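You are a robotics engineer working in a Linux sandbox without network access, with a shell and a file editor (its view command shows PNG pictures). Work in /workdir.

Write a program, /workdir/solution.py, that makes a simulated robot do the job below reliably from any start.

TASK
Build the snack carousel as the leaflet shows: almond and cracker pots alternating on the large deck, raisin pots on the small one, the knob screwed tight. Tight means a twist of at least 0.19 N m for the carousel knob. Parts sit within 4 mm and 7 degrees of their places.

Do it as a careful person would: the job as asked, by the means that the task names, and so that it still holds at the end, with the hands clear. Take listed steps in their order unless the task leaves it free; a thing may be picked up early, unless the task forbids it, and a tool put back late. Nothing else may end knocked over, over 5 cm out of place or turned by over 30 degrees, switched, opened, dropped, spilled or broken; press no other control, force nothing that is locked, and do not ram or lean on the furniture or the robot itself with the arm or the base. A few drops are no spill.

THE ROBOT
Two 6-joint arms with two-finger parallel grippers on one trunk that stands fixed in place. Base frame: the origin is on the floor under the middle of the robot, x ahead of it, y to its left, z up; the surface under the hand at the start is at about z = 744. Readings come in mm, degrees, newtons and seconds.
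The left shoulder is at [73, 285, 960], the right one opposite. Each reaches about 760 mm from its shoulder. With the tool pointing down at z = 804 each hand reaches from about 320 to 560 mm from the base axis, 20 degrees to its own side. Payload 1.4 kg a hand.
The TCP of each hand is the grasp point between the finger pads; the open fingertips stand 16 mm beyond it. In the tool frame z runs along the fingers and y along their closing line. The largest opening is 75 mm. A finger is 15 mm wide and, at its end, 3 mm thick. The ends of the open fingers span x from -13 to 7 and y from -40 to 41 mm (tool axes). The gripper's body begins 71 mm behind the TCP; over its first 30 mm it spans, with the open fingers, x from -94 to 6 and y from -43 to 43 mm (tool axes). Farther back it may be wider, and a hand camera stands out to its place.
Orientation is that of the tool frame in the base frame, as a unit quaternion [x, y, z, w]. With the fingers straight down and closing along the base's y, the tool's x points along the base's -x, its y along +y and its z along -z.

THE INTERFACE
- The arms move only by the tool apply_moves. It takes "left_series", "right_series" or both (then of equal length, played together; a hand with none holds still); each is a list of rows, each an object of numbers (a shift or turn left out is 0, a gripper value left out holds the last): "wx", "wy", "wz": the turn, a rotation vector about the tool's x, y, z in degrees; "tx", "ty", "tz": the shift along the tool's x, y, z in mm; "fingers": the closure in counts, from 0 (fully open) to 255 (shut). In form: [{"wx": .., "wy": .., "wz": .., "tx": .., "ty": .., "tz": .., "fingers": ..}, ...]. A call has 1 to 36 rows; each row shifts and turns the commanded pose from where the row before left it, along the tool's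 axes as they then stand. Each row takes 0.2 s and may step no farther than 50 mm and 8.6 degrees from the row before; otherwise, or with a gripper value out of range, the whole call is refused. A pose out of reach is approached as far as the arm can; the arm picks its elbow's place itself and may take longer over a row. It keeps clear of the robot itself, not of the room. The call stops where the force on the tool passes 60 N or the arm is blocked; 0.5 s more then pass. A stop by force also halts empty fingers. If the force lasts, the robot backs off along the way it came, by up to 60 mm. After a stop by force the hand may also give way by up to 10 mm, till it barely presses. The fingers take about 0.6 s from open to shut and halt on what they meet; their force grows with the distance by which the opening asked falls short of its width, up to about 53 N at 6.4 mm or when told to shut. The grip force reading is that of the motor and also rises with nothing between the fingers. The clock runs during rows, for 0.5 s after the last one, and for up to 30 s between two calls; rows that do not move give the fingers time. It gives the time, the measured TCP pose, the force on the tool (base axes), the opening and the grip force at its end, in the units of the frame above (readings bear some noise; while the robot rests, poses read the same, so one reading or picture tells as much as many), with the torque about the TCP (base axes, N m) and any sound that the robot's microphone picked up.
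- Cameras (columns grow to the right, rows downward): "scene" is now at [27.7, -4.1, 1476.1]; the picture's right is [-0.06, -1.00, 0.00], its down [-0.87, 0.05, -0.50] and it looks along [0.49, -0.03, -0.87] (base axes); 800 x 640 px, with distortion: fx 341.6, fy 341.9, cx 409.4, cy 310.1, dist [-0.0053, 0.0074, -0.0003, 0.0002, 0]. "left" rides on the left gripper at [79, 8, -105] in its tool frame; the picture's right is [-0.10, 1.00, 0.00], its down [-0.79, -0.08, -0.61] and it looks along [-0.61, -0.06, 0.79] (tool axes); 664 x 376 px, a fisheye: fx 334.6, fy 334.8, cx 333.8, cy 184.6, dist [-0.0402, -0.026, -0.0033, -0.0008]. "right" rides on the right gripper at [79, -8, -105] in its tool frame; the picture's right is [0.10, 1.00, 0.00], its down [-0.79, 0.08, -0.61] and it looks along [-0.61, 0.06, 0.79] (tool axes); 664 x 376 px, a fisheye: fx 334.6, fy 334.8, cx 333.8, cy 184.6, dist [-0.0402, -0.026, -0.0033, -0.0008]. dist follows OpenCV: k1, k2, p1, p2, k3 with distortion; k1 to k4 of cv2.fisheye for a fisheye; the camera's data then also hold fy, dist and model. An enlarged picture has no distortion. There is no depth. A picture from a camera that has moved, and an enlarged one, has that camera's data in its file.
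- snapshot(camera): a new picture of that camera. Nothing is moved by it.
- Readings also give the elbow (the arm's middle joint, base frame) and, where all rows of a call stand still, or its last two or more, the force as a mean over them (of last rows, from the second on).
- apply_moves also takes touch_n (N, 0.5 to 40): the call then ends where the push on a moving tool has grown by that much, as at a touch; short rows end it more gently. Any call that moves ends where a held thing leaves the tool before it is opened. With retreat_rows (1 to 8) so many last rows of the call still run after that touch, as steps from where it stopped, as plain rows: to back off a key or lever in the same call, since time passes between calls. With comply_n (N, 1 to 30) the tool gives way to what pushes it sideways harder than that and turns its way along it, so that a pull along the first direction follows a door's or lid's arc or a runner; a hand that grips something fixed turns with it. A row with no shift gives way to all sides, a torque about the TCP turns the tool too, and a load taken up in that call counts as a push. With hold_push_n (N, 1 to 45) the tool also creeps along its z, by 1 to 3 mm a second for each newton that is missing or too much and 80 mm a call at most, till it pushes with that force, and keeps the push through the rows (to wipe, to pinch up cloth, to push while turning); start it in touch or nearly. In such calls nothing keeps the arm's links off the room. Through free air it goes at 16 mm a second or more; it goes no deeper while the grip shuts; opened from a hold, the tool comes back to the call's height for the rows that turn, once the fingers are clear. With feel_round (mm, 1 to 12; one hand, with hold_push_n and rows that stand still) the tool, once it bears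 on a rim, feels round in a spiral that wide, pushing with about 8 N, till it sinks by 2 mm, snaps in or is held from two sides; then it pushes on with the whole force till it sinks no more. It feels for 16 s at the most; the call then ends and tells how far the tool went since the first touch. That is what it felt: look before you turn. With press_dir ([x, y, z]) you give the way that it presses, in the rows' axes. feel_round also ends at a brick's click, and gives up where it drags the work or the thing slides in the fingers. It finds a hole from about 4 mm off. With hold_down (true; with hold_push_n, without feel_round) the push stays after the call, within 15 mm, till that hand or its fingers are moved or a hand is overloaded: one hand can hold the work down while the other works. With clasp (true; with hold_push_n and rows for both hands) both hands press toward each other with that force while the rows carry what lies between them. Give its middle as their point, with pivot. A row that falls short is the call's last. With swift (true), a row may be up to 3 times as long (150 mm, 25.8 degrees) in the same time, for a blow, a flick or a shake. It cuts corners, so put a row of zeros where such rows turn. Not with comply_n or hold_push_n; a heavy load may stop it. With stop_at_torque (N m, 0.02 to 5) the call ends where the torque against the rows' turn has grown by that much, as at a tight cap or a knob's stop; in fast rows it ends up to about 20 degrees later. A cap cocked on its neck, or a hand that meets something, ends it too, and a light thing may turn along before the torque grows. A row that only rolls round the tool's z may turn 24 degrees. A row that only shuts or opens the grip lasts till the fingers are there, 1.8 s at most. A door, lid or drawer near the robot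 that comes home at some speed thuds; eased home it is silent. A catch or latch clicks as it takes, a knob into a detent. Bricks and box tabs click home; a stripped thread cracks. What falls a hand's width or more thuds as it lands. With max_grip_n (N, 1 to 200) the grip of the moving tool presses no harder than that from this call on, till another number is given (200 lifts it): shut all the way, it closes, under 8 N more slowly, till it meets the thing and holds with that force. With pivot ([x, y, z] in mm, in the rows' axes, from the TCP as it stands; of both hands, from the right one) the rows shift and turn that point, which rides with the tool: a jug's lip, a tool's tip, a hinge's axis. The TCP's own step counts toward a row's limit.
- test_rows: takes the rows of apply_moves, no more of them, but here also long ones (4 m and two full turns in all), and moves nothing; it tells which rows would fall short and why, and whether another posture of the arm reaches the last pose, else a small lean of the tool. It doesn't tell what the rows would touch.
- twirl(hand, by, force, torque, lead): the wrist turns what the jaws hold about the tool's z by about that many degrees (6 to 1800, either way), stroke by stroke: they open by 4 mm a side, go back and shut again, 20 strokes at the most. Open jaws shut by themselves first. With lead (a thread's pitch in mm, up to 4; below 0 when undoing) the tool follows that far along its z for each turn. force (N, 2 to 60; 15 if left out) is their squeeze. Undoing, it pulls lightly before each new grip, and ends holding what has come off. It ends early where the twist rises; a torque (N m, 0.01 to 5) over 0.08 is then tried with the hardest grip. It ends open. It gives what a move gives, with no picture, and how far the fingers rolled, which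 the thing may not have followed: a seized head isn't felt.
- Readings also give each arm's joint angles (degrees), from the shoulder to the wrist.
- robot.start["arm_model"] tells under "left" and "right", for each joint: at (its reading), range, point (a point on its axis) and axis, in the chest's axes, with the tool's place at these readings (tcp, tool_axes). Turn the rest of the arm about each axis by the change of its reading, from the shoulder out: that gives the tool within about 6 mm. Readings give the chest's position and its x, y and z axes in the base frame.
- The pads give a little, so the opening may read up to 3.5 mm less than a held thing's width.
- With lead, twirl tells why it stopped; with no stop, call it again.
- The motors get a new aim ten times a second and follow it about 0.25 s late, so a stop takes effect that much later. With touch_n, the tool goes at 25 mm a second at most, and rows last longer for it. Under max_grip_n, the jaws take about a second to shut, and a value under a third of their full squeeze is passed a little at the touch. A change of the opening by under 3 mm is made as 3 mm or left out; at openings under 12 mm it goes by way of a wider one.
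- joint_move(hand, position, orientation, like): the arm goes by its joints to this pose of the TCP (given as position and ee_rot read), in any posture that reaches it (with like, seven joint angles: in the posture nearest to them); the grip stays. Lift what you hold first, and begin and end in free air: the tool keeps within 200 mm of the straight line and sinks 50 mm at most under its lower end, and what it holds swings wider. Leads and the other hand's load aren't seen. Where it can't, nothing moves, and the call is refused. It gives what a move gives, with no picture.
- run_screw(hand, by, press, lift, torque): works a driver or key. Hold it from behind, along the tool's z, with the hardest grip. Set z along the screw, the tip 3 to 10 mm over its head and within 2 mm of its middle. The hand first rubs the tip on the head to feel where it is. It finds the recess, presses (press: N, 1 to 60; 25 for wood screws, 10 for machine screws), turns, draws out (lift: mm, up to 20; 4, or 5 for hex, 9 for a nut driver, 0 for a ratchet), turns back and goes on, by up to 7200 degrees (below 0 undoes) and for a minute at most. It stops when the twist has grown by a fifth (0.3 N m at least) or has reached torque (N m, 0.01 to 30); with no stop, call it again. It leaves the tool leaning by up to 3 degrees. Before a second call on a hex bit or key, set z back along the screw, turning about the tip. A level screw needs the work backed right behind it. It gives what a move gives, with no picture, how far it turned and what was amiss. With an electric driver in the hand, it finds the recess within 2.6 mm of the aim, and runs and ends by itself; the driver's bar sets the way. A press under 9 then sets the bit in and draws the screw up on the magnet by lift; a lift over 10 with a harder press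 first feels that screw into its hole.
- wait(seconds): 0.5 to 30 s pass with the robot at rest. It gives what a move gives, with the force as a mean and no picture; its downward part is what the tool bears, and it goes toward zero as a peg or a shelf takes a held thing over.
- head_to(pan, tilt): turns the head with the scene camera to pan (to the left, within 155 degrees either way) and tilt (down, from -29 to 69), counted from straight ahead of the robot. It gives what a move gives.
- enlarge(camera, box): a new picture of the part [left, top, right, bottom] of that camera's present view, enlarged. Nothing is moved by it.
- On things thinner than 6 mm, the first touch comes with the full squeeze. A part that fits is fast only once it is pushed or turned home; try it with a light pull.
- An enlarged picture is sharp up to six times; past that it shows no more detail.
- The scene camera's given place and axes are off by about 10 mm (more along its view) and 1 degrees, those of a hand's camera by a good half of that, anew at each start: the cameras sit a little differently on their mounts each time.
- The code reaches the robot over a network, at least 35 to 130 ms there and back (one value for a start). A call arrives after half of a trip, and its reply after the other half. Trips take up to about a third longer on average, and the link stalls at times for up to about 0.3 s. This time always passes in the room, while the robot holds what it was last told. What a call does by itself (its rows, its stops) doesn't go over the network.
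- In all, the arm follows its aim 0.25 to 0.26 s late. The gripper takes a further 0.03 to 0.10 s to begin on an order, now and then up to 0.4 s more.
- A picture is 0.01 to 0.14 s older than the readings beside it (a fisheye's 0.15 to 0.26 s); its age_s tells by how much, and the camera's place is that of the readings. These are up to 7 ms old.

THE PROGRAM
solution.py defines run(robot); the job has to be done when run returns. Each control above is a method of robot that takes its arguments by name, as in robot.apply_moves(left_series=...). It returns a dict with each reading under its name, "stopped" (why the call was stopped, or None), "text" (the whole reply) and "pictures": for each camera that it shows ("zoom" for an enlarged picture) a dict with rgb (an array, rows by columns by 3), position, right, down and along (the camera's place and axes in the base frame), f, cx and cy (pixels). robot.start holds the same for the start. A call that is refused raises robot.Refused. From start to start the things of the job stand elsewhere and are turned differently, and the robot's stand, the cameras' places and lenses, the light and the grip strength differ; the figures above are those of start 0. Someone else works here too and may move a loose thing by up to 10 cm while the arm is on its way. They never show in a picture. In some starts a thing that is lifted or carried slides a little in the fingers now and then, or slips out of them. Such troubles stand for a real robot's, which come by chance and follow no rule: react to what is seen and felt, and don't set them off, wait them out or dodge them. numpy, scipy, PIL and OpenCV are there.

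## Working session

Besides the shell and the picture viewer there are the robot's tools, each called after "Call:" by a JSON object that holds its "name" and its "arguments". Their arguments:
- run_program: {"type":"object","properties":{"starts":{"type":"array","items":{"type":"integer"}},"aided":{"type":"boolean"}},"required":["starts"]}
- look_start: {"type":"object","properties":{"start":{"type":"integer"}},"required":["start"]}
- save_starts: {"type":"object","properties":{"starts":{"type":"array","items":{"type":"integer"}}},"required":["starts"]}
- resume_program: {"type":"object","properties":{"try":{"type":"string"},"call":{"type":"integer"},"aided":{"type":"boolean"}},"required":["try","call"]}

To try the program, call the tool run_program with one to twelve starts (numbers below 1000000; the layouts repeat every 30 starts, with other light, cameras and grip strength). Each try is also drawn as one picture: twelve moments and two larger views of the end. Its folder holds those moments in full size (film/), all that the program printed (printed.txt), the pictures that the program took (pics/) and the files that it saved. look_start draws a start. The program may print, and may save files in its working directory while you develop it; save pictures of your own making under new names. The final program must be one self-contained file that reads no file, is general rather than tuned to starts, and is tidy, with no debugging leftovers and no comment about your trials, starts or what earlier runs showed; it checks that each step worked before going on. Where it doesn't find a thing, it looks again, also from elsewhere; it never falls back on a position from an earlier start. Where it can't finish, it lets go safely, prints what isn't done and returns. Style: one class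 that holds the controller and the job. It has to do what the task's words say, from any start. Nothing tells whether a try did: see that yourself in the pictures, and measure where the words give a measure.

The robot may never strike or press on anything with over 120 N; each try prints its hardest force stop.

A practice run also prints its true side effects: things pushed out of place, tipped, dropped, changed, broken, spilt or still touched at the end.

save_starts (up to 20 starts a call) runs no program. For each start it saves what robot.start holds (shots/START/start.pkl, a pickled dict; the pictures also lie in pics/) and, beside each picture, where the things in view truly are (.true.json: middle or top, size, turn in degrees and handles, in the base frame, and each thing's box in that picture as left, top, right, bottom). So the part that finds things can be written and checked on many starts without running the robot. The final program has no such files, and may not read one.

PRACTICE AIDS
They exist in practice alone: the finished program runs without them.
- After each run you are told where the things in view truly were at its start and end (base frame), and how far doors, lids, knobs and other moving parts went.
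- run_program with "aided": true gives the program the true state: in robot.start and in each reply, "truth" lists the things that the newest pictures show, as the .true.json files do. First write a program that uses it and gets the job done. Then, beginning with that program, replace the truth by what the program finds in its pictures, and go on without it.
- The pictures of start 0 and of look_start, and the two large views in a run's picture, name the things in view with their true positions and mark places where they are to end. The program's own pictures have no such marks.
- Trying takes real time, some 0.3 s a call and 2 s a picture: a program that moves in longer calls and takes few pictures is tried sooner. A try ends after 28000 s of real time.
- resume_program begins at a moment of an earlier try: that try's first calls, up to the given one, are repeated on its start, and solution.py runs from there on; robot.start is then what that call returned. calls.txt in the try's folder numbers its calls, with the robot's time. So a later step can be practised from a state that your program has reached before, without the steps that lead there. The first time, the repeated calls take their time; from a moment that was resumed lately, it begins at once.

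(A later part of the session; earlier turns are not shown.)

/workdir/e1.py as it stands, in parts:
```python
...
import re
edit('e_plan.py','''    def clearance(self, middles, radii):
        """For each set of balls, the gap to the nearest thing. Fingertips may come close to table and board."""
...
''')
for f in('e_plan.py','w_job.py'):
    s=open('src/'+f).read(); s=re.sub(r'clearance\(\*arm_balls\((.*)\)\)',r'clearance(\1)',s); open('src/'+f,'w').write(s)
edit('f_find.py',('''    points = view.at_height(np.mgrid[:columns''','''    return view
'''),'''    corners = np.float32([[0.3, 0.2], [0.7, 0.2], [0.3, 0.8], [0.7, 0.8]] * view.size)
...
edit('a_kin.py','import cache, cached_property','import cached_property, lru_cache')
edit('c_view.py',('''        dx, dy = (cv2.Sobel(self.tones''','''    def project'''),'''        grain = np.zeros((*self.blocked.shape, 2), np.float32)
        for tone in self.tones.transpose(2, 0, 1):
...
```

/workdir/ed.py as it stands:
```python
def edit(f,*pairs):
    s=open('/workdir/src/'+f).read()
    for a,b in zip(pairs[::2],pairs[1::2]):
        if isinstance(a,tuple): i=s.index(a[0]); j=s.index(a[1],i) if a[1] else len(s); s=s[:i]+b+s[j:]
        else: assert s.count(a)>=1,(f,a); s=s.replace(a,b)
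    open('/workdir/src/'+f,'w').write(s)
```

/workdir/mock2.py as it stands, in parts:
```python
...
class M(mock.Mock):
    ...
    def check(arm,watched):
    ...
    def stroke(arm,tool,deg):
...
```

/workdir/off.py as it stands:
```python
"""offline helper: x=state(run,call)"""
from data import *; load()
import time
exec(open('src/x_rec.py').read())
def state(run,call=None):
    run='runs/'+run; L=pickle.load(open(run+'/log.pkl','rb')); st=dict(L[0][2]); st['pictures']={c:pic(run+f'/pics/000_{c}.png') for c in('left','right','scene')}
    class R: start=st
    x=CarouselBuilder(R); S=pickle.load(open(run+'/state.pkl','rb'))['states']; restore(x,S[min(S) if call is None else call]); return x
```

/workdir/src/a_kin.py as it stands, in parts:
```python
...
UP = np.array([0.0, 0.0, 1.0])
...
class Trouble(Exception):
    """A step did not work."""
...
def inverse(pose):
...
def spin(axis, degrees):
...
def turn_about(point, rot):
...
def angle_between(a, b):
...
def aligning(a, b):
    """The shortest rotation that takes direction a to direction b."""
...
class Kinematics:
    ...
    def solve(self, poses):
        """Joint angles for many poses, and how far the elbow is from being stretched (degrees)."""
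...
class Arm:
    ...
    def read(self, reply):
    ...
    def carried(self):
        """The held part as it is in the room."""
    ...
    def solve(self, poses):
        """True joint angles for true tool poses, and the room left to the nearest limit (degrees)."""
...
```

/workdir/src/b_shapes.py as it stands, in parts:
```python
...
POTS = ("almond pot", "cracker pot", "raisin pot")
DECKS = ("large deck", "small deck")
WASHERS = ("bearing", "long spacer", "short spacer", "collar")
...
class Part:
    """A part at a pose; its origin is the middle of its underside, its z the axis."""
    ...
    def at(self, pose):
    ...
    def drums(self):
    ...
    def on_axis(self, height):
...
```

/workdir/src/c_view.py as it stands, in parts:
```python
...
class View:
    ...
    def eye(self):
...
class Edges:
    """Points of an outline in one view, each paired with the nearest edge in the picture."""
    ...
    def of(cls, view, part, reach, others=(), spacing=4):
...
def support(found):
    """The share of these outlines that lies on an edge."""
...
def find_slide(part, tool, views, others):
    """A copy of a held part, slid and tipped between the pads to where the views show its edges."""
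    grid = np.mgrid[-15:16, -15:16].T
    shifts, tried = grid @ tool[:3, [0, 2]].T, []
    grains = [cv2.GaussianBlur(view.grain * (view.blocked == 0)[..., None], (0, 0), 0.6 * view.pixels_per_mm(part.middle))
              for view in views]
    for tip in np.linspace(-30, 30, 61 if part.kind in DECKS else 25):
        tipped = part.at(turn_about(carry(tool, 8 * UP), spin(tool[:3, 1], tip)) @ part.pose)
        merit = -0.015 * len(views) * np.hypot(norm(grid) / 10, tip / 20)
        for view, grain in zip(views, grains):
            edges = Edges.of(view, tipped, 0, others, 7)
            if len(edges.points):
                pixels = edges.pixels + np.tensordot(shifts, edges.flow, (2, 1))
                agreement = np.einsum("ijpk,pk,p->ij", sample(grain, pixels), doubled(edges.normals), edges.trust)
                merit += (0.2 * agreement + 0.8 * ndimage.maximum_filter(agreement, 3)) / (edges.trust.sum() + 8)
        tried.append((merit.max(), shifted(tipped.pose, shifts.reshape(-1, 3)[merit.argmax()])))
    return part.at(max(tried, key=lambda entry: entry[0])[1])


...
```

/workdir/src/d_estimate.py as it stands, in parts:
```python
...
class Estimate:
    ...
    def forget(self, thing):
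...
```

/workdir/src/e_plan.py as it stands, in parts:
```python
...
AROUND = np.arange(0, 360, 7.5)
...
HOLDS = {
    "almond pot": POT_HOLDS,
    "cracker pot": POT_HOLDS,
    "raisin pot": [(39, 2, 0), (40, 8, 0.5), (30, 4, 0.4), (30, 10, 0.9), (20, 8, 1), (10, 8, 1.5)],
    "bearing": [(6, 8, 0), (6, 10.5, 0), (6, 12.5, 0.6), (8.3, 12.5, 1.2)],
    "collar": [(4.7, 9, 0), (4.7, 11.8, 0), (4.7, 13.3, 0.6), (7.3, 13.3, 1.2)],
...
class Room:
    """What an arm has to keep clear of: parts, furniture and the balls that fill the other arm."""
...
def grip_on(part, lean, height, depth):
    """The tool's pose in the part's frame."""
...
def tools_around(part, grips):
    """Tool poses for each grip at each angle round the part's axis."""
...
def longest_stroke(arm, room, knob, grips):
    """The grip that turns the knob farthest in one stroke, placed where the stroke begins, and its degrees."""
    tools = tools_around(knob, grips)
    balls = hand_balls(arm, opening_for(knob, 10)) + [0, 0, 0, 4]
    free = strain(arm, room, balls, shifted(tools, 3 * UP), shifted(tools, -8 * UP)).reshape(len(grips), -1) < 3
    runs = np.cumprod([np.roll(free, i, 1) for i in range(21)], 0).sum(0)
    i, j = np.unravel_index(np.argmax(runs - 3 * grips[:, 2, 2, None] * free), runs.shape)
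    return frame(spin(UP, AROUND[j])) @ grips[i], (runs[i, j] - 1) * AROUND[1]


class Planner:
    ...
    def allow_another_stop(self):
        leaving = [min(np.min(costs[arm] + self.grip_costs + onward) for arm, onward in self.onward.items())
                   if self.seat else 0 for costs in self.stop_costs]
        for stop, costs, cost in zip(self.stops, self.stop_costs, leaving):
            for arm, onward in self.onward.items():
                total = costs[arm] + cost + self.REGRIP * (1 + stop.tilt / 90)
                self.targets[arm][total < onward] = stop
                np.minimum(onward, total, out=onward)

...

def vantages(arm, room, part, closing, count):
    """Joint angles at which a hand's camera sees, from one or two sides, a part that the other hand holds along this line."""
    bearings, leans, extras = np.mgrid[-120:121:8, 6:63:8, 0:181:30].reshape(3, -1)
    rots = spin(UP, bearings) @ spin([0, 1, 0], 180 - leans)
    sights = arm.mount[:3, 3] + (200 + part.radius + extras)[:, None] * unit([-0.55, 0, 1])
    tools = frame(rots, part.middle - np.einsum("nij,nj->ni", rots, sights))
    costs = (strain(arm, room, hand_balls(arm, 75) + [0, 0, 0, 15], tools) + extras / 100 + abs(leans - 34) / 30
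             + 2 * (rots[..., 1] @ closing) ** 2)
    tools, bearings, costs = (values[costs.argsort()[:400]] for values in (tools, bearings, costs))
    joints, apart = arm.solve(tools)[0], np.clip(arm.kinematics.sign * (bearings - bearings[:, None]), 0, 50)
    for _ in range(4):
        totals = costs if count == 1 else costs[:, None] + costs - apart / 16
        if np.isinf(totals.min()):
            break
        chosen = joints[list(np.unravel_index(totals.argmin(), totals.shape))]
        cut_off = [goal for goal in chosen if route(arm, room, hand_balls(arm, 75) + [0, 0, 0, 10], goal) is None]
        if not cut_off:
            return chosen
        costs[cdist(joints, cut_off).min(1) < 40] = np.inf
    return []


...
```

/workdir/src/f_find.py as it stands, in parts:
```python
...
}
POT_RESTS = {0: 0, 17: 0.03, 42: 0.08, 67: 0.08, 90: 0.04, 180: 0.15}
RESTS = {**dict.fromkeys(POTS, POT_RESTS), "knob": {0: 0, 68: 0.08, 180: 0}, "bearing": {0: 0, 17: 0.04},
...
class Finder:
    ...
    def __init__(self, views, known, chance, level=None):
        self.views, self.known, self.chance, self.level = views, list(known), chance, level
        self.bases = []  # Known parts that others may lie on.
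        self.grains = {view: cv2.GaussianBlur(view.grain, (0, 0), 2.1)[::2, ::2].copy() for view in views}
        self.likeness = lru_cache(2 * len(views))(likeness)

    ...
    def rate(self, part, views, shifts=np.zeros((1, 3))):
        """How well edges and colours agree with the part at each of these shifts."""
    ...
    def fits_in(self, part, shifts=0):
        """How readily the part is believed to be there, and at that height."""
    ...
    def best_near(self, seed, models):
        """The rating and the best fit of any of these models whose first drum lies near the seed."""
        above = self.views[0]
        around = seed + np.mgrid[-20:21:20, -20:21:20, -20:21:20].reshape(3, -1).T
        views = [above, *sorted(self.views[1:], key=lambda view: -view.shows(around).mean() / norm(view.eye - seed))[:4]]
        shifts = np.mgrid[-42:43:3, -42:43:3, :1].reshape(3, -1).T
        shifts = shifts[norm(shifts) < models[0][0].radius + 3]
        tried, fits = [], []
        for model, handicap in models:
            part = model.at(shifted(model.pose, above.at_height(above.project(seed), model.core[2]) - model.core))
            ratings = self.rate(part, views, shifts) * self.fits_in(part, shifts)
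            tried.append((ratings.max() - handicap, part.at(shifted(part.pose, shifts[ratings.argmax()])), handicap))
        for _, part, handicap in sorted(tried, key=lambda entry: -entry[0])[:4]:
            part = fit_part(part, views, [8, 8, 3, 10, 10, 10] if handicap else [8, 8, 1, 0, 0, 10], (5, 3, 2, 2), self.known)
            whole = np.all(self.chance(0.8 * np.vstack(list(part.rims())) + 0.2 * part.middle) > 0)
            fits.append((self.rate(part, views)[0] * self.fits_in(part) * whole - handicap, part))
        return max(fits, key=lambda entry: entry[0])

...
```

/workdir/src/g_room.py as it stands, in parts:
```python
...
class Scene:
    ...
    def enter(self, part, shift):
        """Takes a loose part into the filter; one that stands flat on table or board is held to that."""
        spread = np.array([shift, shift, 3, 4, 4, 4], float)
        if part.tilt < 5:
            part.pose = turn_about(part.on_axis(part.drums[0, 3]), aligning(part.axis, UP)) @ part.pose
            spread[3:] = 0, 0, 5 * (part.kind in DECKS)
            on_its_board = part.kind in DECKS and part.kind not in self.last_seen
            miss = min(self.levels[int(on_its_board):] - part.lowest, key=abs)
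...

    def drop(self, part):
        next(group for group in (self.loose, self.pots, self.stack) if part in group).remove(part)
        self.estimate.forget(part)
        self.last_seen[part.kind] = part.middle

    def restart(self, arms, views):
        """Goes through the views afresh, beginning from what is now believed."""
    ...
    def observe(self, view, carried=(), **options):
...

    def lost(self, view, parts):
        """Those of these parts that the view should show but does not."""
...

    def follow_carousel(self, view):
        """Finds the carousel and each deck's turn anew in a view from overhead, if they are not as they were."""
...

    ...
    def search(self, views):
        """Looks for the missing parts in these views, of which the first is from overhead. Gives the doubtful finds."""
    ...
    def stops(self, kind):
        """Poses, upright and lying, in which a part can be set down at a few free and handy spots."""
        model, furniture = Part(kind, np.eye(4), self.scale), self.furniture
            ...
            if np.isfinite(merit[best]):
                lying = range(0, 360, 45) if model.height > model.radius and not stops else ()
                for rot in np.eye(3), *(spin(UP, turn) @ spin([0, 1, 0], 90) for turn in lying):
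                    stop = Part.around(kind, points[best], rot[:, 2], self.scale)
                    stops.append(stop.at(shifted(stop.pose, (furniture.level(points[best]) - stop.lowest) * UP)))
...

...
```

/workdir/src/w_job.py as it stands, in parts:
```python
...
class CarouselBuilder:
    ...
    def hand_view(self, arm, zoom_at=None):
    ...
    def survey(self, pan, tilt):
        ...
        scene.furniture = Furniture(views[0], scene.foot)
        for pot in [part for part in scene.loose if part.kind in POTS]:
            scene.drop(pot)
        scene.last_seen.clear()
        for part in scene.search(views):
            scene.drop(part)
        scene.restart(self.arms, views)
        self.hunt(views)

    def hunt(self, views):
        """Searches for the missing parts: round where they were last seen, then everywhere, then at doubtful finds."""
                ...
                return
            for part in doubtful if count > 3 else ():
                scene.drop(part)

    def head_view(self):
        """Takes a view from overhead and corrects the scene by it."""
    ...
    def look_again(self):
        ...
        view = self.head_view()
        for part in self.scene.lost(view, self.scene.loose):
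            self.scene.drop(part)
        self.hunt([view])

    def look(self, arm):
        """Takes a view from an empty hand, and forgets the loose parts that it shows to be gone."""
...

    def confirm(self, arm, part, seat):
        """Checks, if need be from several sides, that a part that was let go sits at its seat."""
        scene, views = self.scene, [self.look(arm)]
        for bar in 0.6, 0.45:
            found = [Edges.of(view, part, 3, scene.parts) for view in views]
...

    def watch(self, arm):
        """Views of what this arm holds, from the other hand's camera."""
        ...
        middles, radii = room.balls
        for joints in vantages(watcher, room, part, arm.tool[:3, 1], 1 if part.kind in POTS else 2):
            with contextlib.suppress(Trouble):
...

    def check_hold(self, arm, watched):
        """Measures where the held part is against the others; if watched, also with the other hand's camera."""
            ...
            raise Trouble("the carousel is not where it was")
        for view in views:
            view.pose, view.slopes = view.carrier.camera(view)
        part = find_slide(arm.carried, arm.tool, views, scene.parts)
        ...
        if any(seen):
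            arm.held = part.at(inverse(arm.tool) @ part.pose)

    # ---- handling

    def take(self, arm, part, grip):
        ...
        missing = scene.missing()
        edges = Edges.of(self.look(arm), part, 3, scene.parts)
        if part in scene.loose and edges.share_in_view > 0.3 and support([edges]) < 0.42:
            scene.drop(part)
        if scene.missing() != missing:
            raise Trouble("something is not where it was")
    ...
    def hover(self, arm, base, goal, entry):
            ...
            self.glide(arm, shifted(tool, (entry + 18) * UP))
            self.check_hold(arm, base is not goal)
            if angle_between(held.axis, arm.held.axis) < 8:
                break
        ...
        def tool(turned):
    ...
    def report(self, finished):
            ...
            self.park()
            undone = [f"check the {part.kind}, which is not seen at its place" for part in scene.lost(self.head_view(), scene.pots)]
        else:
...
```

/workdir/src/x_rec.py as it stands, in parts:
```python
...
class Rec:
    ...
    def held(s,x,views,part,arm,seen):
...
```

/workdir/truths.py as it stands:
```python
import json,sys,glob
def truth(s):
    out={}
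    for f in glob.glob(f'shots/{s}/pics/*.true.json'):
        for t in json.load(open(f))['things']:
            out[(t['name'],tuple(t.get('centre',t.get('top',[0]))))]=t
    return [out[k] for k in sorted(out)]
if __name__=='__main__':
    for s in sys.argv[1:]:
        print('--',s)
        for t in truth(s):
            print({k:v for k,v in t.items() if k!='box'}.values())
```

View /workdir/m.png

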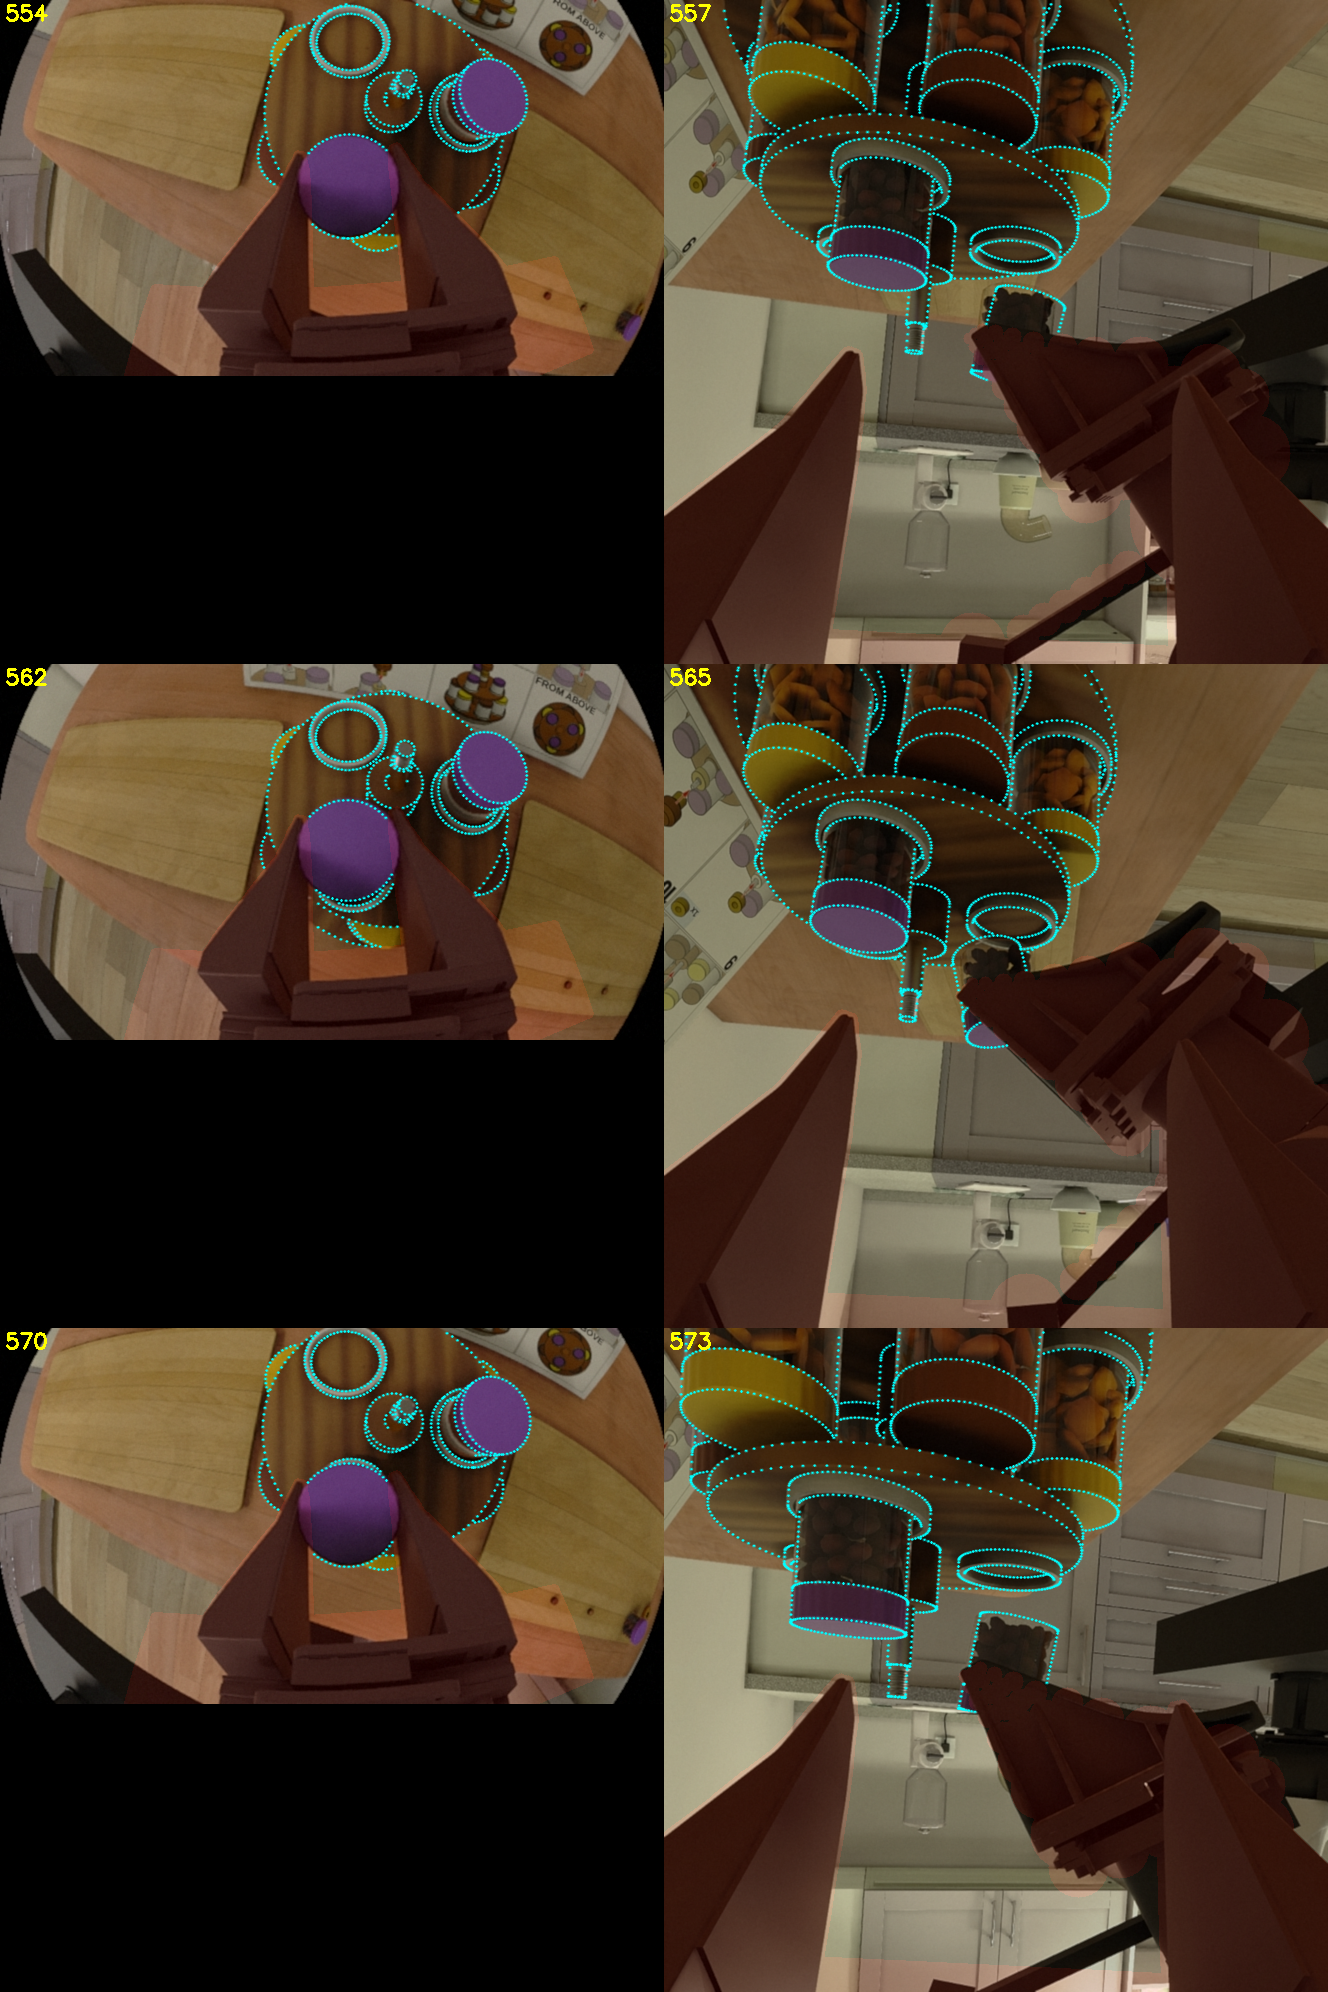

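```bash
cd /workdir && python3 - <<'E'
from ed import edit
edit('c_view.py','''    for tip in np.linspace(-30, 30, 61 if part.kind in DECKS else 25):
''','''    for tip in np.linspace(-30, 30, 61 if part.kind in DECKS else 25) if len(views) > 1 else [0]:
''',
'''slid and tipped between the pads to where the views show its edges."""''','''slid and tipped between the pads to where the views show its edges.
    One view alone cannot tell which way a round part is tipped."""''')
edit('e_plan.py','def vantages(arm, room, part, closing, count):','def vantages(arm, room, part, closing):',
'from one or two sides','from two sides',
'totals = costs if count == 1 else costs[:, None] + costs - apart / 16','totals = costs[:, None] + costs - apart / 16',
'self.REGRIP * (1 + stop.tilt / 90)','self.REGRIP * (1 + (stop.tilt > 45))')
edit('f_find.py','''POT_RESTS = {''','''TWINS = {"almond pot": "cracker pot", "cracker pot": "almond pot"}
POT_RESTS = {''',
'lru_cache(2 * len(views))','lru_cache(3 * len(views) + 1)',
'''            fits.append((self.rate(part, views)[0] * self.fits_in(part) * whole - handicap, part))
''','''            rating = self.rate(part, views)[0]
            mistaken = part.kind in TWINS and self.rate(Part(TWINS[part.kind], part.pose, part.scale), views)[0] > rating
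            fits.append((rating * self.fits_in(part) * (whole and not mistaken) - handicap, part))
''')
edit('g_room.py',
'''        spread = np.array([shift, shift, 3, 4, 4, 4], float)
        if part.tilt < 5:
            part.pose = turn_about(part.on_axis(part.drums[0, 3]), aligning(part.axis, UP)) @ part.pose
''','''        spread, plumb = np.array([shift, shift, 3, 4, 4, 4], float), np.copysign(UP, part.axis)
        if angle_between(part.axis, plumb) < 5:
            part.pose = turn_about(part.on_axis(part.drums[0, 3]), aligning(part.axis, plumb)) @ part.pose
''',
('    def lost(','    def follow_carousel'),'''    def lost(self, views, parts, bar=0.25, share_in_view=0.7):
        """Those of these parts that the views should show but do not."""
        found = {part: [Edges.of(view, part, 3, self.parts) for view in views] for part in parts}
        return [part for part in parts if support(found[part]) < bar
                and any(edges.share_in_view > share_in_view and edges.trust.sum() > 15 for edges in found[part])]

''',
'''    def drop(self, part):
        next(group for group in (self.loose, self.pots, self.stack) if part in group).remove(part)
        self.estimate.forget(part)
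        self.last_seen[part.kind] = part.middle
''','''    def drop(self, *parts):
        for part in dict.fromkeys(parts):
            next(group for group in (self.loose, self.pots, self.stack) if part in group).remove(part)
            self.estimate.forget(part)
            self.last_seen[part.kind] = part.middle
''',
'''"""Poses, upright and lying, in which''','''"""Poses, upright and otherwise, in which''',
'''                lying = range(0, 360, 45) if model.height > model.radius and not stops else ()
                for rot in np.eye(3), *(spin(UP, turn) @ spin([0, 1, 0], 90) for turn in lying):
''','''                upended = [spin([0, 1, 0], 180)] * (kind not in WASHERS) + list(spin(UP, AROUND[::6]) @ spin([0, 1, 0], 90))
                for rot in np.eye(3), *(upended if model.height > model.radius and not stops else ()):
''')
edit('w_job.py',
'''        for pot in [part for part in scene.loose if part.kind in POTS]:
            scene.drop(pot)
        scene.last_seen.clear()
        for part in scene.search(views):
            scene.drop(part)
        scene.restart(self.arms, views)
''','''        scene.drop(*(part for part in scene.loose if part.kind in POTS))
        scene.last_seen.clear()
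        scene.drop(*scene.search(views))
        scene.restart(self.arms, views)
        print('supports', *['%s %.2f' % (p.kind[:6], support([Edges.of(view, p, 3, scene.parts) for view in views])) for p in scene.loose])  #D
        scene.drop(*scene.lost(views, scene.loose, 0.3))
''',
'''            for part in doubtful if count > 3 else ():
                scene.drop(part)
''','''            if count > 3:
                scene.drop(*doubtful)
''',
'''        for part in self.scene.lost(view, self.scene.loose):
            self.scene.drop(part)
        self.hunt([view])
''','''        self.scene.drop(*self.scene.lost([view], self.scene.loose))
        self.hunt([view])
''',
('    def look(self, arm)','    def confirm'),'''    def look(self, arm, *parts):
        """Takes a view from an empty hand, and forgets the loose parts that it shows to be gone; these it checks closely."""
        scene, view = self.scene, self.hand_view(arm)
        others = scene.loose if scene.observe(view, search=True) else []
        for part in scene.lost([view], others) + scene.lost([view], parts, 0.42, 0.3): print('   lost', part.kind, part.middle)  #D
        scene.drop(*scene.lost([view], others), *scene.lost([view], parts, 0.42, 0.3))
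        return view

''',
'arm.tool[:3, 1], 1 if part.kind in POTS else 2)','arm.tool[:3, 1])',
('    def check_hold','        for view in views:\n            view.pose, view.slopes'),'''    def check_hold(self, arm):
        """Measures, with both hands' cameras, where the held part is against the others. Tells whether those were seen."""
        scene, estimate = self.scene, self.scene.estimate
        own = self.hand_view(arm, arm.carried.middle if arm.held.kind in (*WASHERS, "knob") else None)
        views = [*self.watch(arm), own]
        others_seen = any([scene.observe(view, [arm.carried], search=True) for view in views])
''',
'''            arm.held = part.at(inverse(arm.tool) @ part.pose)

    # ---- handling''','''            arm.held = part.at(inverse(arm.tool) @ part.pose)
        return others_seen

    # ---- handling''',
'''        edges = Edges.of(self.look(arm), part, 3, scene.parts)
        if part in scene.loose and edges.share_in_view > 0.3 and support([edges]) < 0.42:
            scene.drop(part)
''','''        self.look(arm, part)
''',
'''            self.check_hold(arm, base is not goal)
''','''            if not self.check_hold(arm) and base is not goal:
                raise Trouble("the carousel is not where it was")
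''',
'''        self.look(arm)
        if stop not''','''        self.look(arm, stop)
        if stop not''',
'scene.lost(self.head_view(), scene.pots)','scene.lost([self.head_view()], scene.pots)')
E
cat mock2.py mks.sh findtest.py; ls mk; ls runs | sed 's/_start/ /' | awk '{a[$1]=a[$1]" "$2} END{for(k in a) print k":"a[k]}' | sort | tail -6; nproc
```

```text
"""mock2.py RUN [call]: whole job on the surveyed scene, perfect robot, no vision"""
import sys; from off import *
import mock
class M(mock.Mock):
    def __init__(s,x):
        s.x=x; s.g=globals(); s.start=x.robot.start; s.s={k:v for k,v in s.start.items() if k!='pictures'}; s.n=s.t=0
        s.K={a.side:a.kinematics for a in x.arms}; s.T={a.side:a.command for a in x.arms}
        for a in x.arms: s.apply_moves(**{a.side+'_series':[dict.fromkeys(('tx','ty','tz','wx','wy','wz'),0)]})
    def joint_move(s,**k): return s.out()
    def apply_moves(s,**k):
        mock.Mock.apply_moves(s,**k); s.n-=1
        for a in s.x.arms:
            h=a.side; q=s.K[h].solve(s.T[h][None])[0]; q=q[0]+np.pad(a.GIVE*(s.K[h].torques(q,a.load)-s.K[h].torques(q,0))[0],1); T=s.K[h].chain(q[None])[0][0]
            s.s[h+'_position']=list(T[:3,3]); s.s[h+'_ee_rot']=list(Rotation.from_matrix(T[:3,:3]).as_quat()); s.s[h+'_joint angles']=list(np.insert(q,2,0))
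        return s.out()
def go(run,call=None):
    x=state(run,call); m=M(x); x.robot=Rec(m); x.robot.keep=lambda x:0; x.survey=lambda*a:0
    for a in x.arms: a.drift=0
    Arm.spans=lambda a,p:True; Estimate.observe=lambda*a,**k:True
    blank=View(x.robot.start['pictures']['left'],x.left); blank.blocked[:]=1
    x.hand_view=x.look=lambda*a:blank; x.confirm=x.look_again=x.find_knob=lambda*a:0; x.head_view=lambda:blank
    def check(arm,watched):
        if watched:
            n=len(x.watch(arm))
            if n<(1 if arm.held.kind in POTS else 2): print('FEW VIEWS',arm.held.kind,n)
    x.check_hold=check
    peck=x.peck; x.peck=lambda a,r,o,t=False:peck(a,r,o,t)*(norm(o)<5.4)
    def stroke(arm,tool,deg):
        x.scene.stack[-1].pose=shifted(x.scene.stack[-1].pose,-8*UP); CarouselBuilder.stroke(x,arm,tool,deg); return deg,True
    x.stroke=stroke
    t=time.time(); x.build(); print('MOCK',run,m.n,'calls %.0f s, cpu %.0f'%(m.t,time.time()-t))
if __name__=='__main__': go(sys.argv[1],*map(int,sys.argv[2:]))
for s in "$@"; do echo "== $s"; grep -v -E 'peck|closed|slide|STEP|turn |stroke gap|sank|first|carousel is built' mk/$s.txt | awk '!/^ plan/ || !/stops 0 seat/ || /cost ([7-9]|[0-9][0-9])\./' | cut -c1-130 | uniq | head -${N:-20}; done
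"""findtest.py RUN... : replays the survey of recorded runs"""
import sys,time; from data import *; load()
def recorded(run,upto=None):
    L=pickle.load(open(run+'/log.pkl','rb')); F=pics(run)[3:]; st=dict(L[0][2]); st['pictures']={c:pic(run+f'/pics/000_{c}.png') for c in('left','right','scene')}
    class R: start=st
    x=CarouselBuilder(R); V={'scene':[],'left':[],'right':[]}; i=0
    for n,(name,k,r) in list(enumerate(L))[1:upto]:
        for a in x.arms:
            if a.side+'_position' in r: a.read(r)
        if r['pictures']:
            c=k['camera']; p=pic(F[i]); i+=1
            if c!='scene': a=getattr(x,c); p=View(p,a); p.pose=a.camera(p)[0]; p.block_fingers(); p.n=n
            V[c].append(p)
    return x,V
def compare(S,s):
    T=truth(s%30); out=[]
    P=[(p,min([t for t in T if KIND.get(t['name'],t['name'])==p.kind] or T,key=lambda t:norm(np.array(t['centre'])-p.middle))) for p in S.loose]
    A=np.array([p.middle for p,t in P]); B=np.array([t['centre'] for p,t in P]); w=np.ones(len(A))
    for _ in range(6):
        a,b=np.average(A,0,w),np.average(B,0,w); R=Rotation.align_vectors(A-a,B-b,w)[0]; D=A-a-R.apply(B-b); w=1/(1+norm(D)**2/4)**2
    return 'med %.1f '%np.median(norm(D))+' '.join('%s%s/%d(%d)'%(p.kind,d.round(),p.tilt,t['tilt']) for (p,t),d in zip(P,D) if norm(d)>3 or min(abs(p.tilt-t['tilt']),abs(180-p.tilt-t['tilt']))>5)+' missing %s'%S.missing()
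if __name__=='__main__':
  for run in [r for a in sys.argv[1:] for r in sorted(glob.glob('runs/'+a))]:
    end=min(pickle.load(open(run+'/state.pkl','rb'))['states'] or [10**6]); x,V=recorded(run,end+1); t=time.time(); W=dict(V)
    x.call=lambda*a,**k:0; x.clear_view=x.look_again=lambda:0; x.overhead_view=lambda:overhead(V['scene'][:3]); x.tour=lambda arm,*a,**k:W.pop(arm.side,[])
    x.survey(0,57); s=int(run.split('start')[1])
    print(run,'%.0fs scale %.4f (%.4f)'%(time.time()-t,x.scene.scale,true_scale(truth(s%30))),compare(x.scene,s))
    for a in x.arms: print(a.errors)
0.txt
10.txt
36.txt
43.txt
46.txt
57.txt
017: 0 10 5
018: 0 10 19 5
019: 0
020: 36 42 43 46 50 52 53 54 56 57
021: 60 66 70 76 80 83 86
022: 60
2
```

```bash
cd /workdir && export OMP_NUM_THREADS=1 OPENBLAS_NUM_THREADS=1 && python3 - <<'E'
s=open('mock2.py').read()
a=s.index('    def check(arm,watched)'); b=s.index('    x.check_hold=check')
s=s[:a]+'''    def check(arm):
        n=len(x.watch(arm))
        if n<2: print('FEW VIEWS',arm.held.kind,n)
        return True
'''+s[b:]
s=s.replace('def stroke(arm,tool,deg):','def stroke(arm,tool,deg,p):').replace('stroke(x,arm,tool,deg)','stroke(x,arm,tool,deg,p)')
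open('mock2.py','w').write(s)
E
python3 mk.py; time (for r in 020_start36 020_start43 020_start46 020_start50 020_start56 021_start60 021_start66 021_start70 021_start76 021_start80 021_start83 021_start86; do echo $r; done | xargs -P2 -I{} sh -c 'n=$(echo {} | sed s/.*start//); timeout 250 python3 mock2.py {} > mk/$n.txt 2>&1'); ./mks.sh 36 43 46 50 56 60 66 70 76 80 83 86
```

```text
== 36
 plan right bearing [ 463. -190.  754.] tilt 0 lean -50 hold 3 cost 8.6 take 4.8 stops 0 seat
 plan left cracker pot [497. -49. 771.] tilt 65 lean 30 hold 0 cost 7.5 take 2.1 stops 1 (array([380., -20., 769.]), array([0., 0.
   route gap 22 slack -2.3 [25.3 20. ]
   route gap 22 slack -11.2 [27.  17.5]
   route gap 22 slack -34.8 [27.  14.4]
   strokes left 142.5 60.00000000000001
MOCK 020_start36 398 calls 766 s, cpu 73
== 43
 plan right almond pot [576. -77. 773.] tilt 12 lean -35 hold 0 cost 7.6 take 2.3 stops 1 (array([380., -60., 771.]), array([0., 0
   route gap 22 slack -15.5 [27.  19.6]
   route gap 22 slack -13.6 [27.  19.9]
   route gap 22 slack -20.3 [27.  17.5]
   route gap 22 slack -14.6 [27.  20.3]
 plan right long spacer [ 633. -191.  754.] tilt 91 lean 45 hold 1 cost 7.1 take 3.4 stops 0 seat
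   route gap 22 slack -3.8 [ 6.6 12.6]
 plan right raisin pot [ 438. -549.  761.] tilt 92 lean -140 hold 2 cost 18.2 take 4.6 stops 1 (array([ 470., -270.,  770.]), arra
   strokes left 135.0 60.00000000000001
MOCK 020_start43 416 calls 798 s, cpu 98
== 46
 plan right long spacer [450. -80. 760.] tilt 0 lean 0 hold 0 cost 6.8 take 1.3 stops 1 (array([ 400., -350.,  769.]), array([0., 
   route gap 22 slack -7.2 [27.  12.7]
   route gap 22 slack -6.8 [13.4 15.9]
FEW VIEWS large deck 1
   strokes left 142.5 29.999999999999993
MOCK 020_start46 393 calls 810 s, cpu 114
== 50
Traceback (most recent call last):
  File "/workdir/mock2.py", line 32, in <module>
    if __name__=='__main__': go(sys.argv[1],*map(int,sys.argv[2:]))
                             ~~^^^^^^^^^^^^^^^^^^^^^^^^^^^^^^^^^^^^
  File "/workdir/mock2.py", line 17, in go
    x=state(run,call); m=M(x); x.robot=Rec(m); x.robot.keep=lambda x:0; x.survey=lambda*a:0
  File "/workdir/off.py", line 6, in state
    run='runs/'+run; L=pickle.load(open(run+'/log.pkl','rb')); st=dict(L[0][2]); st['pictures']={c:pic(run+f'/pics/000_{c}.png') f
                                   ~~~~^^^^^^^^^^^^^^^^^^^^^
FileNotFoundError: [Errno 2] No such file or directory: 'runs/020_start50/log.pkl'
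== 56
Traceback (most recent call last):
  File "/workdir/mock2.py", line 32, in <module>
    if __name__=='__main__': go(sys.argv[1],*map(int,sys.argv[2:]))
                             ~~^^^^^^^^^^^^^^^^^^^^^^^^^^^^^^^^^^^^
  File "/workdir/mock2.py", line 17, in go
    x=state(run,call); m=M(x); x.robot=Rec(m); x.robot.keep=lambda x:0; x.survey=lambda*a:0
  File "/workdir/off.py", line 6, in state
    run='runs/'+run; L=pickle.load(open(run+'/log.pkl','rb')); st=dict(L[0][2]); st['pictures']={c:pic(run+f'/pics/000_{c}.png') f
                                   ~~~~^^^^^^^^^^^^^^^^^^^^^
FileNotFoundError: [Errno 2] No such file or directory: 'runs/020_start56/log.pkl'
== 60
 plan right cracker pot [ 431. -103.  772.] tilt 13 lean 0 hold 0 cost 6.7 take 1.3 stops 1 (array([ 420., -180.,  777.]), array([
   route gap 22 slack 4.5 [27.  26.5]
   route gap 22 slack -4.5 [24.3 26.5]
   route gap 22 slack -52.9 [27. 11.]
   strokes left 150.0 29.999999999999993
MOCK 021_start60 407 calls 814 s, cpu 91
== 66
 plan right bearing [ 472. -194.  754.] tilt 0 lean -50 hold 3 cost 8.5 take 4.8 stops 0 seat
 plan left cracker pot [508. -54. 771.] tilt 66 lean 30 hold 0 cost 7.6 take 2.2 stops 1 (array([390., -20., 768.]), array([0., 0.
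   route gap 22 slack -4.1 [23.1 27. ]
   route gap 22 slack -19.4 [27.  16.1]
   route gap 22 slack -12.7 [27. 26.]
   route gap 22 slack -13.3 [27.  24.4]
   route gap 22 slack -13.1 [27.  20.7]
   strokes left 142.5 65.0
MOCK 021_start66 394 calls 757 s, cpu 110
== 70
 plan right almond pot [ 677. -139.  772.] tilt 18 lean -50 hold 0 cost 8.1 take 2.7 stops 1 (array([470.,  30., 769.]), array([0.
   route gap 22 slack 4.0 [27.  26.5]
   route gap 22 slack 3.0 [20.3 15.7]
   strokes left 22.5 70.00000000000001
MOCK 021_start70 396 calls 741 s, cpu 51
== 76
 plan right long spacer [452. -83. 760.] tilt 0 lean 0 hold 0 cost 6.8 take 1.3 stops 1 (array([ 400., -360.,  769.]), array([0., 
   route gap 22 slack 3.0 [27.  18.6]
   strokes left 142.5 29.999999999999993
MOCK 021_start76 397 calls 795 s, cpu 82
== 80
 plan left cracker pot [531. -14. 780.] tilt 11 lean -30 hold 0 cost 7.6 take 2.1 stops 1 (array([460., -90., 782.]), array([0., 0
 plan left short spacer [441.   0. 752.] tilt 90 lean -75 hold 1 cost 9.7 take 3.3 stops 1 (array([390., -50., 750.]), array([0., 
Trouble (pot): no cracker pot is in sight
Not done: put on the pot, put on the pot, put on the long spacer, put on the small deck, put on the pot, put on the pot, put on th
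MOCK 021_start80 188 calls 365 s, cpu 38
== 83
 plan right raisin pot [456. -38. 763.] tilt 0 lean 0 hold 0 cost 6.9 take 1.5 stops 1 (array([340.,  10., 763.]), array([0., 0., 
 plan right long spacer [509. -41. 756.] tilt 0 lean 0 hold 0 cost 7.1 take 1.6 stops 1 (array([ 400., -220.,  769.]), array([0., 
   route gap 22 slack -5.1 [27.   7.3]
 plan right knob [ 507. -500.  758.] tilt 180 lean -145 hold 2 cost 19.4 take 5.8 stops 1 (array([ 450., -280.,  768.]), array([ 0
   strokes left 150.0 65.0
MOCK 021_start83 429 calls 852 s, cpu 106
== 86
 plan right short spacer [ 521. -141.  749.] tilt 0 lean 0 hold 1 cost 7.8 take 1.7 stops 1 (array([ 370., -140.,  749.]), array([
   route gap 22 slack -3.6 [27.  17.6]
   route gap 22 slack -13.2 [15.7 16.4]
FEW VIEWS almond pot 1
   route gap 22 slack -25.1 [27.   5.8]
 plan right raisin pot [ 550. -606.  763.] tilt 94 lean -135 hold 5 cost 19.4 take 6.0 stops 1 (array([ 440., -270.,  770.]), arra
   strokes left 135.0 70.00000000000001
MOCK 021_start86 387 calls 782 s, cpu 97
real	7m13.207s
user	14m17.361s
sys	0m2.061s
```

```bash
cd /workdir && export OMP_NUM_THREADS=1 OPENBLAS_NUM_THREADS=1 && grep -h "strokes" runs/021_start70/printed.txt runs/01[78]_start10/printed.txt | head; grep "STEP None 0" runs/021_start*/printed.txt; cat > tk.py <<'E'
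from off import *
import sys
x=state(sys.argv[1],int(sys.argv[2])); S=x.scene; knob=S.stack[-1]; print(knob.pose[:3,3],S.scale)
room=Room([p for p in S.parts if p is not knob],S.furniture)
for arm in x.arms:
  for hold in HOLDS['knob'][:2]:
    out=[]
    for lean in range(-95,-25,5):
        g=grip_on(knob,lean,*hold[:2])[None]; d=longest_stroke(arm,room,knob,g)[1]
        lee=arm.solve(tools_around(knob,g))[1]
        out.append('%d:%d(%d,%d)'%(lean,d,(lee>0).sum()*7.5,(lee>-1).sum()*7.5))
    print(arm.side,hold,*out)
E
python3 tk.py 021_start70 $(grep "STEP None 0" runs/021_start70/printed.txt | awk '{print $5}'); python3 - <<'E'
from truths import truth
import numpy as np
for s in range(30):
    f=[t for t in truth(s) if 'foot' in t['name']][0]; c=np.array(f['centre']); print(s,c.round(),np.round(f['size'][2]),min(np.hypot(c[0]-73,c[1]-y) for y in(285,-285)).round(),end=' | ')
E
```

```text
   strokes right 112.5 70.00000000000001
   strokes left 112.5 70.00000000000001
   strokes left 112.5 70.00000000000001
runs/021_start60/printed.txt:STEP None 0 call 590 t 1128.2
runs/021_start66/printed.txt:STEP None 0 call 532 t 985.0
runs/021_start70/printed.txt:STEP None 0 call 684 t 1213.5
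runs/021_start76/printed.txt:STEP None 0 call 562 t 1147.6
runs/021_start86/printed.txt:STEP None 0 call 603 t 1175.3
[609.3 -19.8 914.6] 0.9554955536569028
left (27, 3, 0) -95:37(142,142) -90:135(142,142) -85:127(135,135) -80:120(127,127) -75:120(127,127) -70:105(112,112) -65:105(112,112) -60:90(97,97) -55:82(90,90) -50:67(75,75) -45:45(52,52) -40:-7(0,0) -35:-7(0,0) -30:-7(0,0)
left (27, 8, 0.4) -95:135(142,142) -90:135(142,142) -85:127(135,135) -80:120(127,127) -75:112(127,127) -70:105(112,112) -65:105(112,112) -60:90(97,97) -55:82(90,90) -50:67(75,82) -45:45(52,52) -40:-7(0,0) -35:-7(0,0) -30:-7(0,0)
right (27, 3, 0) -95:37(135,135) -90:127(135,142) -85:127(135,135) -80:127(135,135) -75:112(120,120) -70:112(120,120) -65:97(112,112) -60:97(105,105) -55:82(90,90) -50:67(75,75) -45:52(60,60) -40:-7(0,0) -35:-7(0,0) -30:-7(0,0)
right (27, 8, 0.4) -95:127(135,135) -90:127(135,135) -85:127(135,135) -80:127(135,135) -75:112(120,120) -70:112(120,120) -65:97(112,112) -60:97(105,105) -55:82(90,90) -50:67(75,75) -45:52(60,60) -40:-7(0,0) -35:-7(0,0) -30:-7(0,0)Traceback (most recent call last):
  File "<stdin>", line 4, in <module>
IndexError: list index out of range
```

```bash
cd /workdir && export OMP_NUM_THREADS=1 OPENBLAS_NUM_THREADS=1 && python3 - <<'E'
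from ed import edit
edit('e_plan.py','runs - 3 * grips[:, 2, 2, None] * free','runs - 8 * grips[:, 2, 2, None] * (runs > 6)')
E
mkdir -p ft; time (for r in 020_start36 020_start43 020_start46 020_start57 021_start60 021_start66 021_start70 021_start76 021_start80 021_start83 021_start86; do echo $r; done | xargs -P2 -I{} sh -c 'timeout 250 python3 findtest.py {} > ft/{}.txt 2>&1'); for f in ft/*.txt; do grep -h "^runs\|Error" $f | cut -c1-260; grep -h supports $f | grep -o "[0-9]\.[0-9]*" | sort | head -4 | xargs; done
```

```text
runs/020_start36 51s scale 0.9516 (0.9497) med 1.2 short spacer[ 2. -8.  2.]/35(90) cracker pot[1. 4. 0.]/65(67) missing {}
0.81 0.82 0.83 0.84
runs/020_start43 22s scale 1.0262 (1.0307) med 0.6 raisin pot[-1. -4.  1.]/90(90) almond pot[ 0.  3. -1.]/11(13) long spacer[  5. -22.   1.]/92(90) missing {}
0.64 0.71 0.72 0.76
runs/020_start46 48s scale 1.0131 (1.0084) med 1.4 large deck[-0.  3.  1.]/0(0) small deck[-0.  5.  1.]/0(0) missing {}
0.64 0.64 0.69 0.71
runs/020_start57 19s scale 0.9551 (0.9553) med 1.3 raisin pot[ 4. -1.  1.]/89(90) cracker pot[ 3. -2. -1.]/12(14) almond pot[ 2. -6. -1.]/14(17) missing {}
0.68 0.73 0.74 0.77
runs/021_start60 21s scale 0.9494 (0.9525) med 0.7 cracker pot[-14.  -0.   5.]/15(0) missing {}
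0.69 0.74 0.81 0.81
runs/021_start66 19s scale 0.9465 (0.9497) med 0.7 short spacer[ 3. -9.  2.]/35(90) missing {}
0.77 0.78 0.78 0.80
runs/021_start70 23s scale 0.9526 (0.9609) med 0.7  missing {}
0.56 0.60 0.62 0.63
runs/021_start76 60s scale 1.0049 (1.0084) med 0.6 raisin pot[-11.  -1.  -4.]/0(18) missing {}
0.67 0.73 0.75 0.77
runs/021_start80 81s scale 1.0735 (1.0838) med 1.1 large deck[-0. -4. -0.]/0(0) small deck[ 1. -5. -1.]/0(0) cracker pot[-17. -14.  -1.]/92(90) almond pot[ 2. -4. -2.]/12(0) short spacer[ 4. -2. -1.]/87(90) missing {}
0.70 0.73 0.76 0.77
runs/021_start83 92s scale 0.9959 (0.9860) med 2.3 large deck[-3.  5. -1.]/0(0) small deck[-4.  6. -1.]/0(0) raisin pot[ 2.  1. -1.]/5(0) raisin pot[ 1. -3.  0.]/0(0) raisin pot[-0. -4.  0.]/0(0) cracker pot[ 3. -2.  0.]/90(90) almond pot[ 2. -3. -0.]/0(0) col
0.65 0.70 0.70 0.73
runs/021_start86 70s scale 1.0210 (1.0196) med 1.0 almond pot[ 9. -0.  1.]/16(12) raisin pot[-4.  2.  2.]/95(90) missing {}
0.77 0.77 0.81 0.81
real	4m27.291s
user	8m25.969s
sys	0m3.891s
```

```bash
cd /workdir && python3 mk.py; df -h /workdir | tail -1; du -sh runs
```

```text
/dev/vda        252G  3.3G   78G   5% /
1.7G	runs
```

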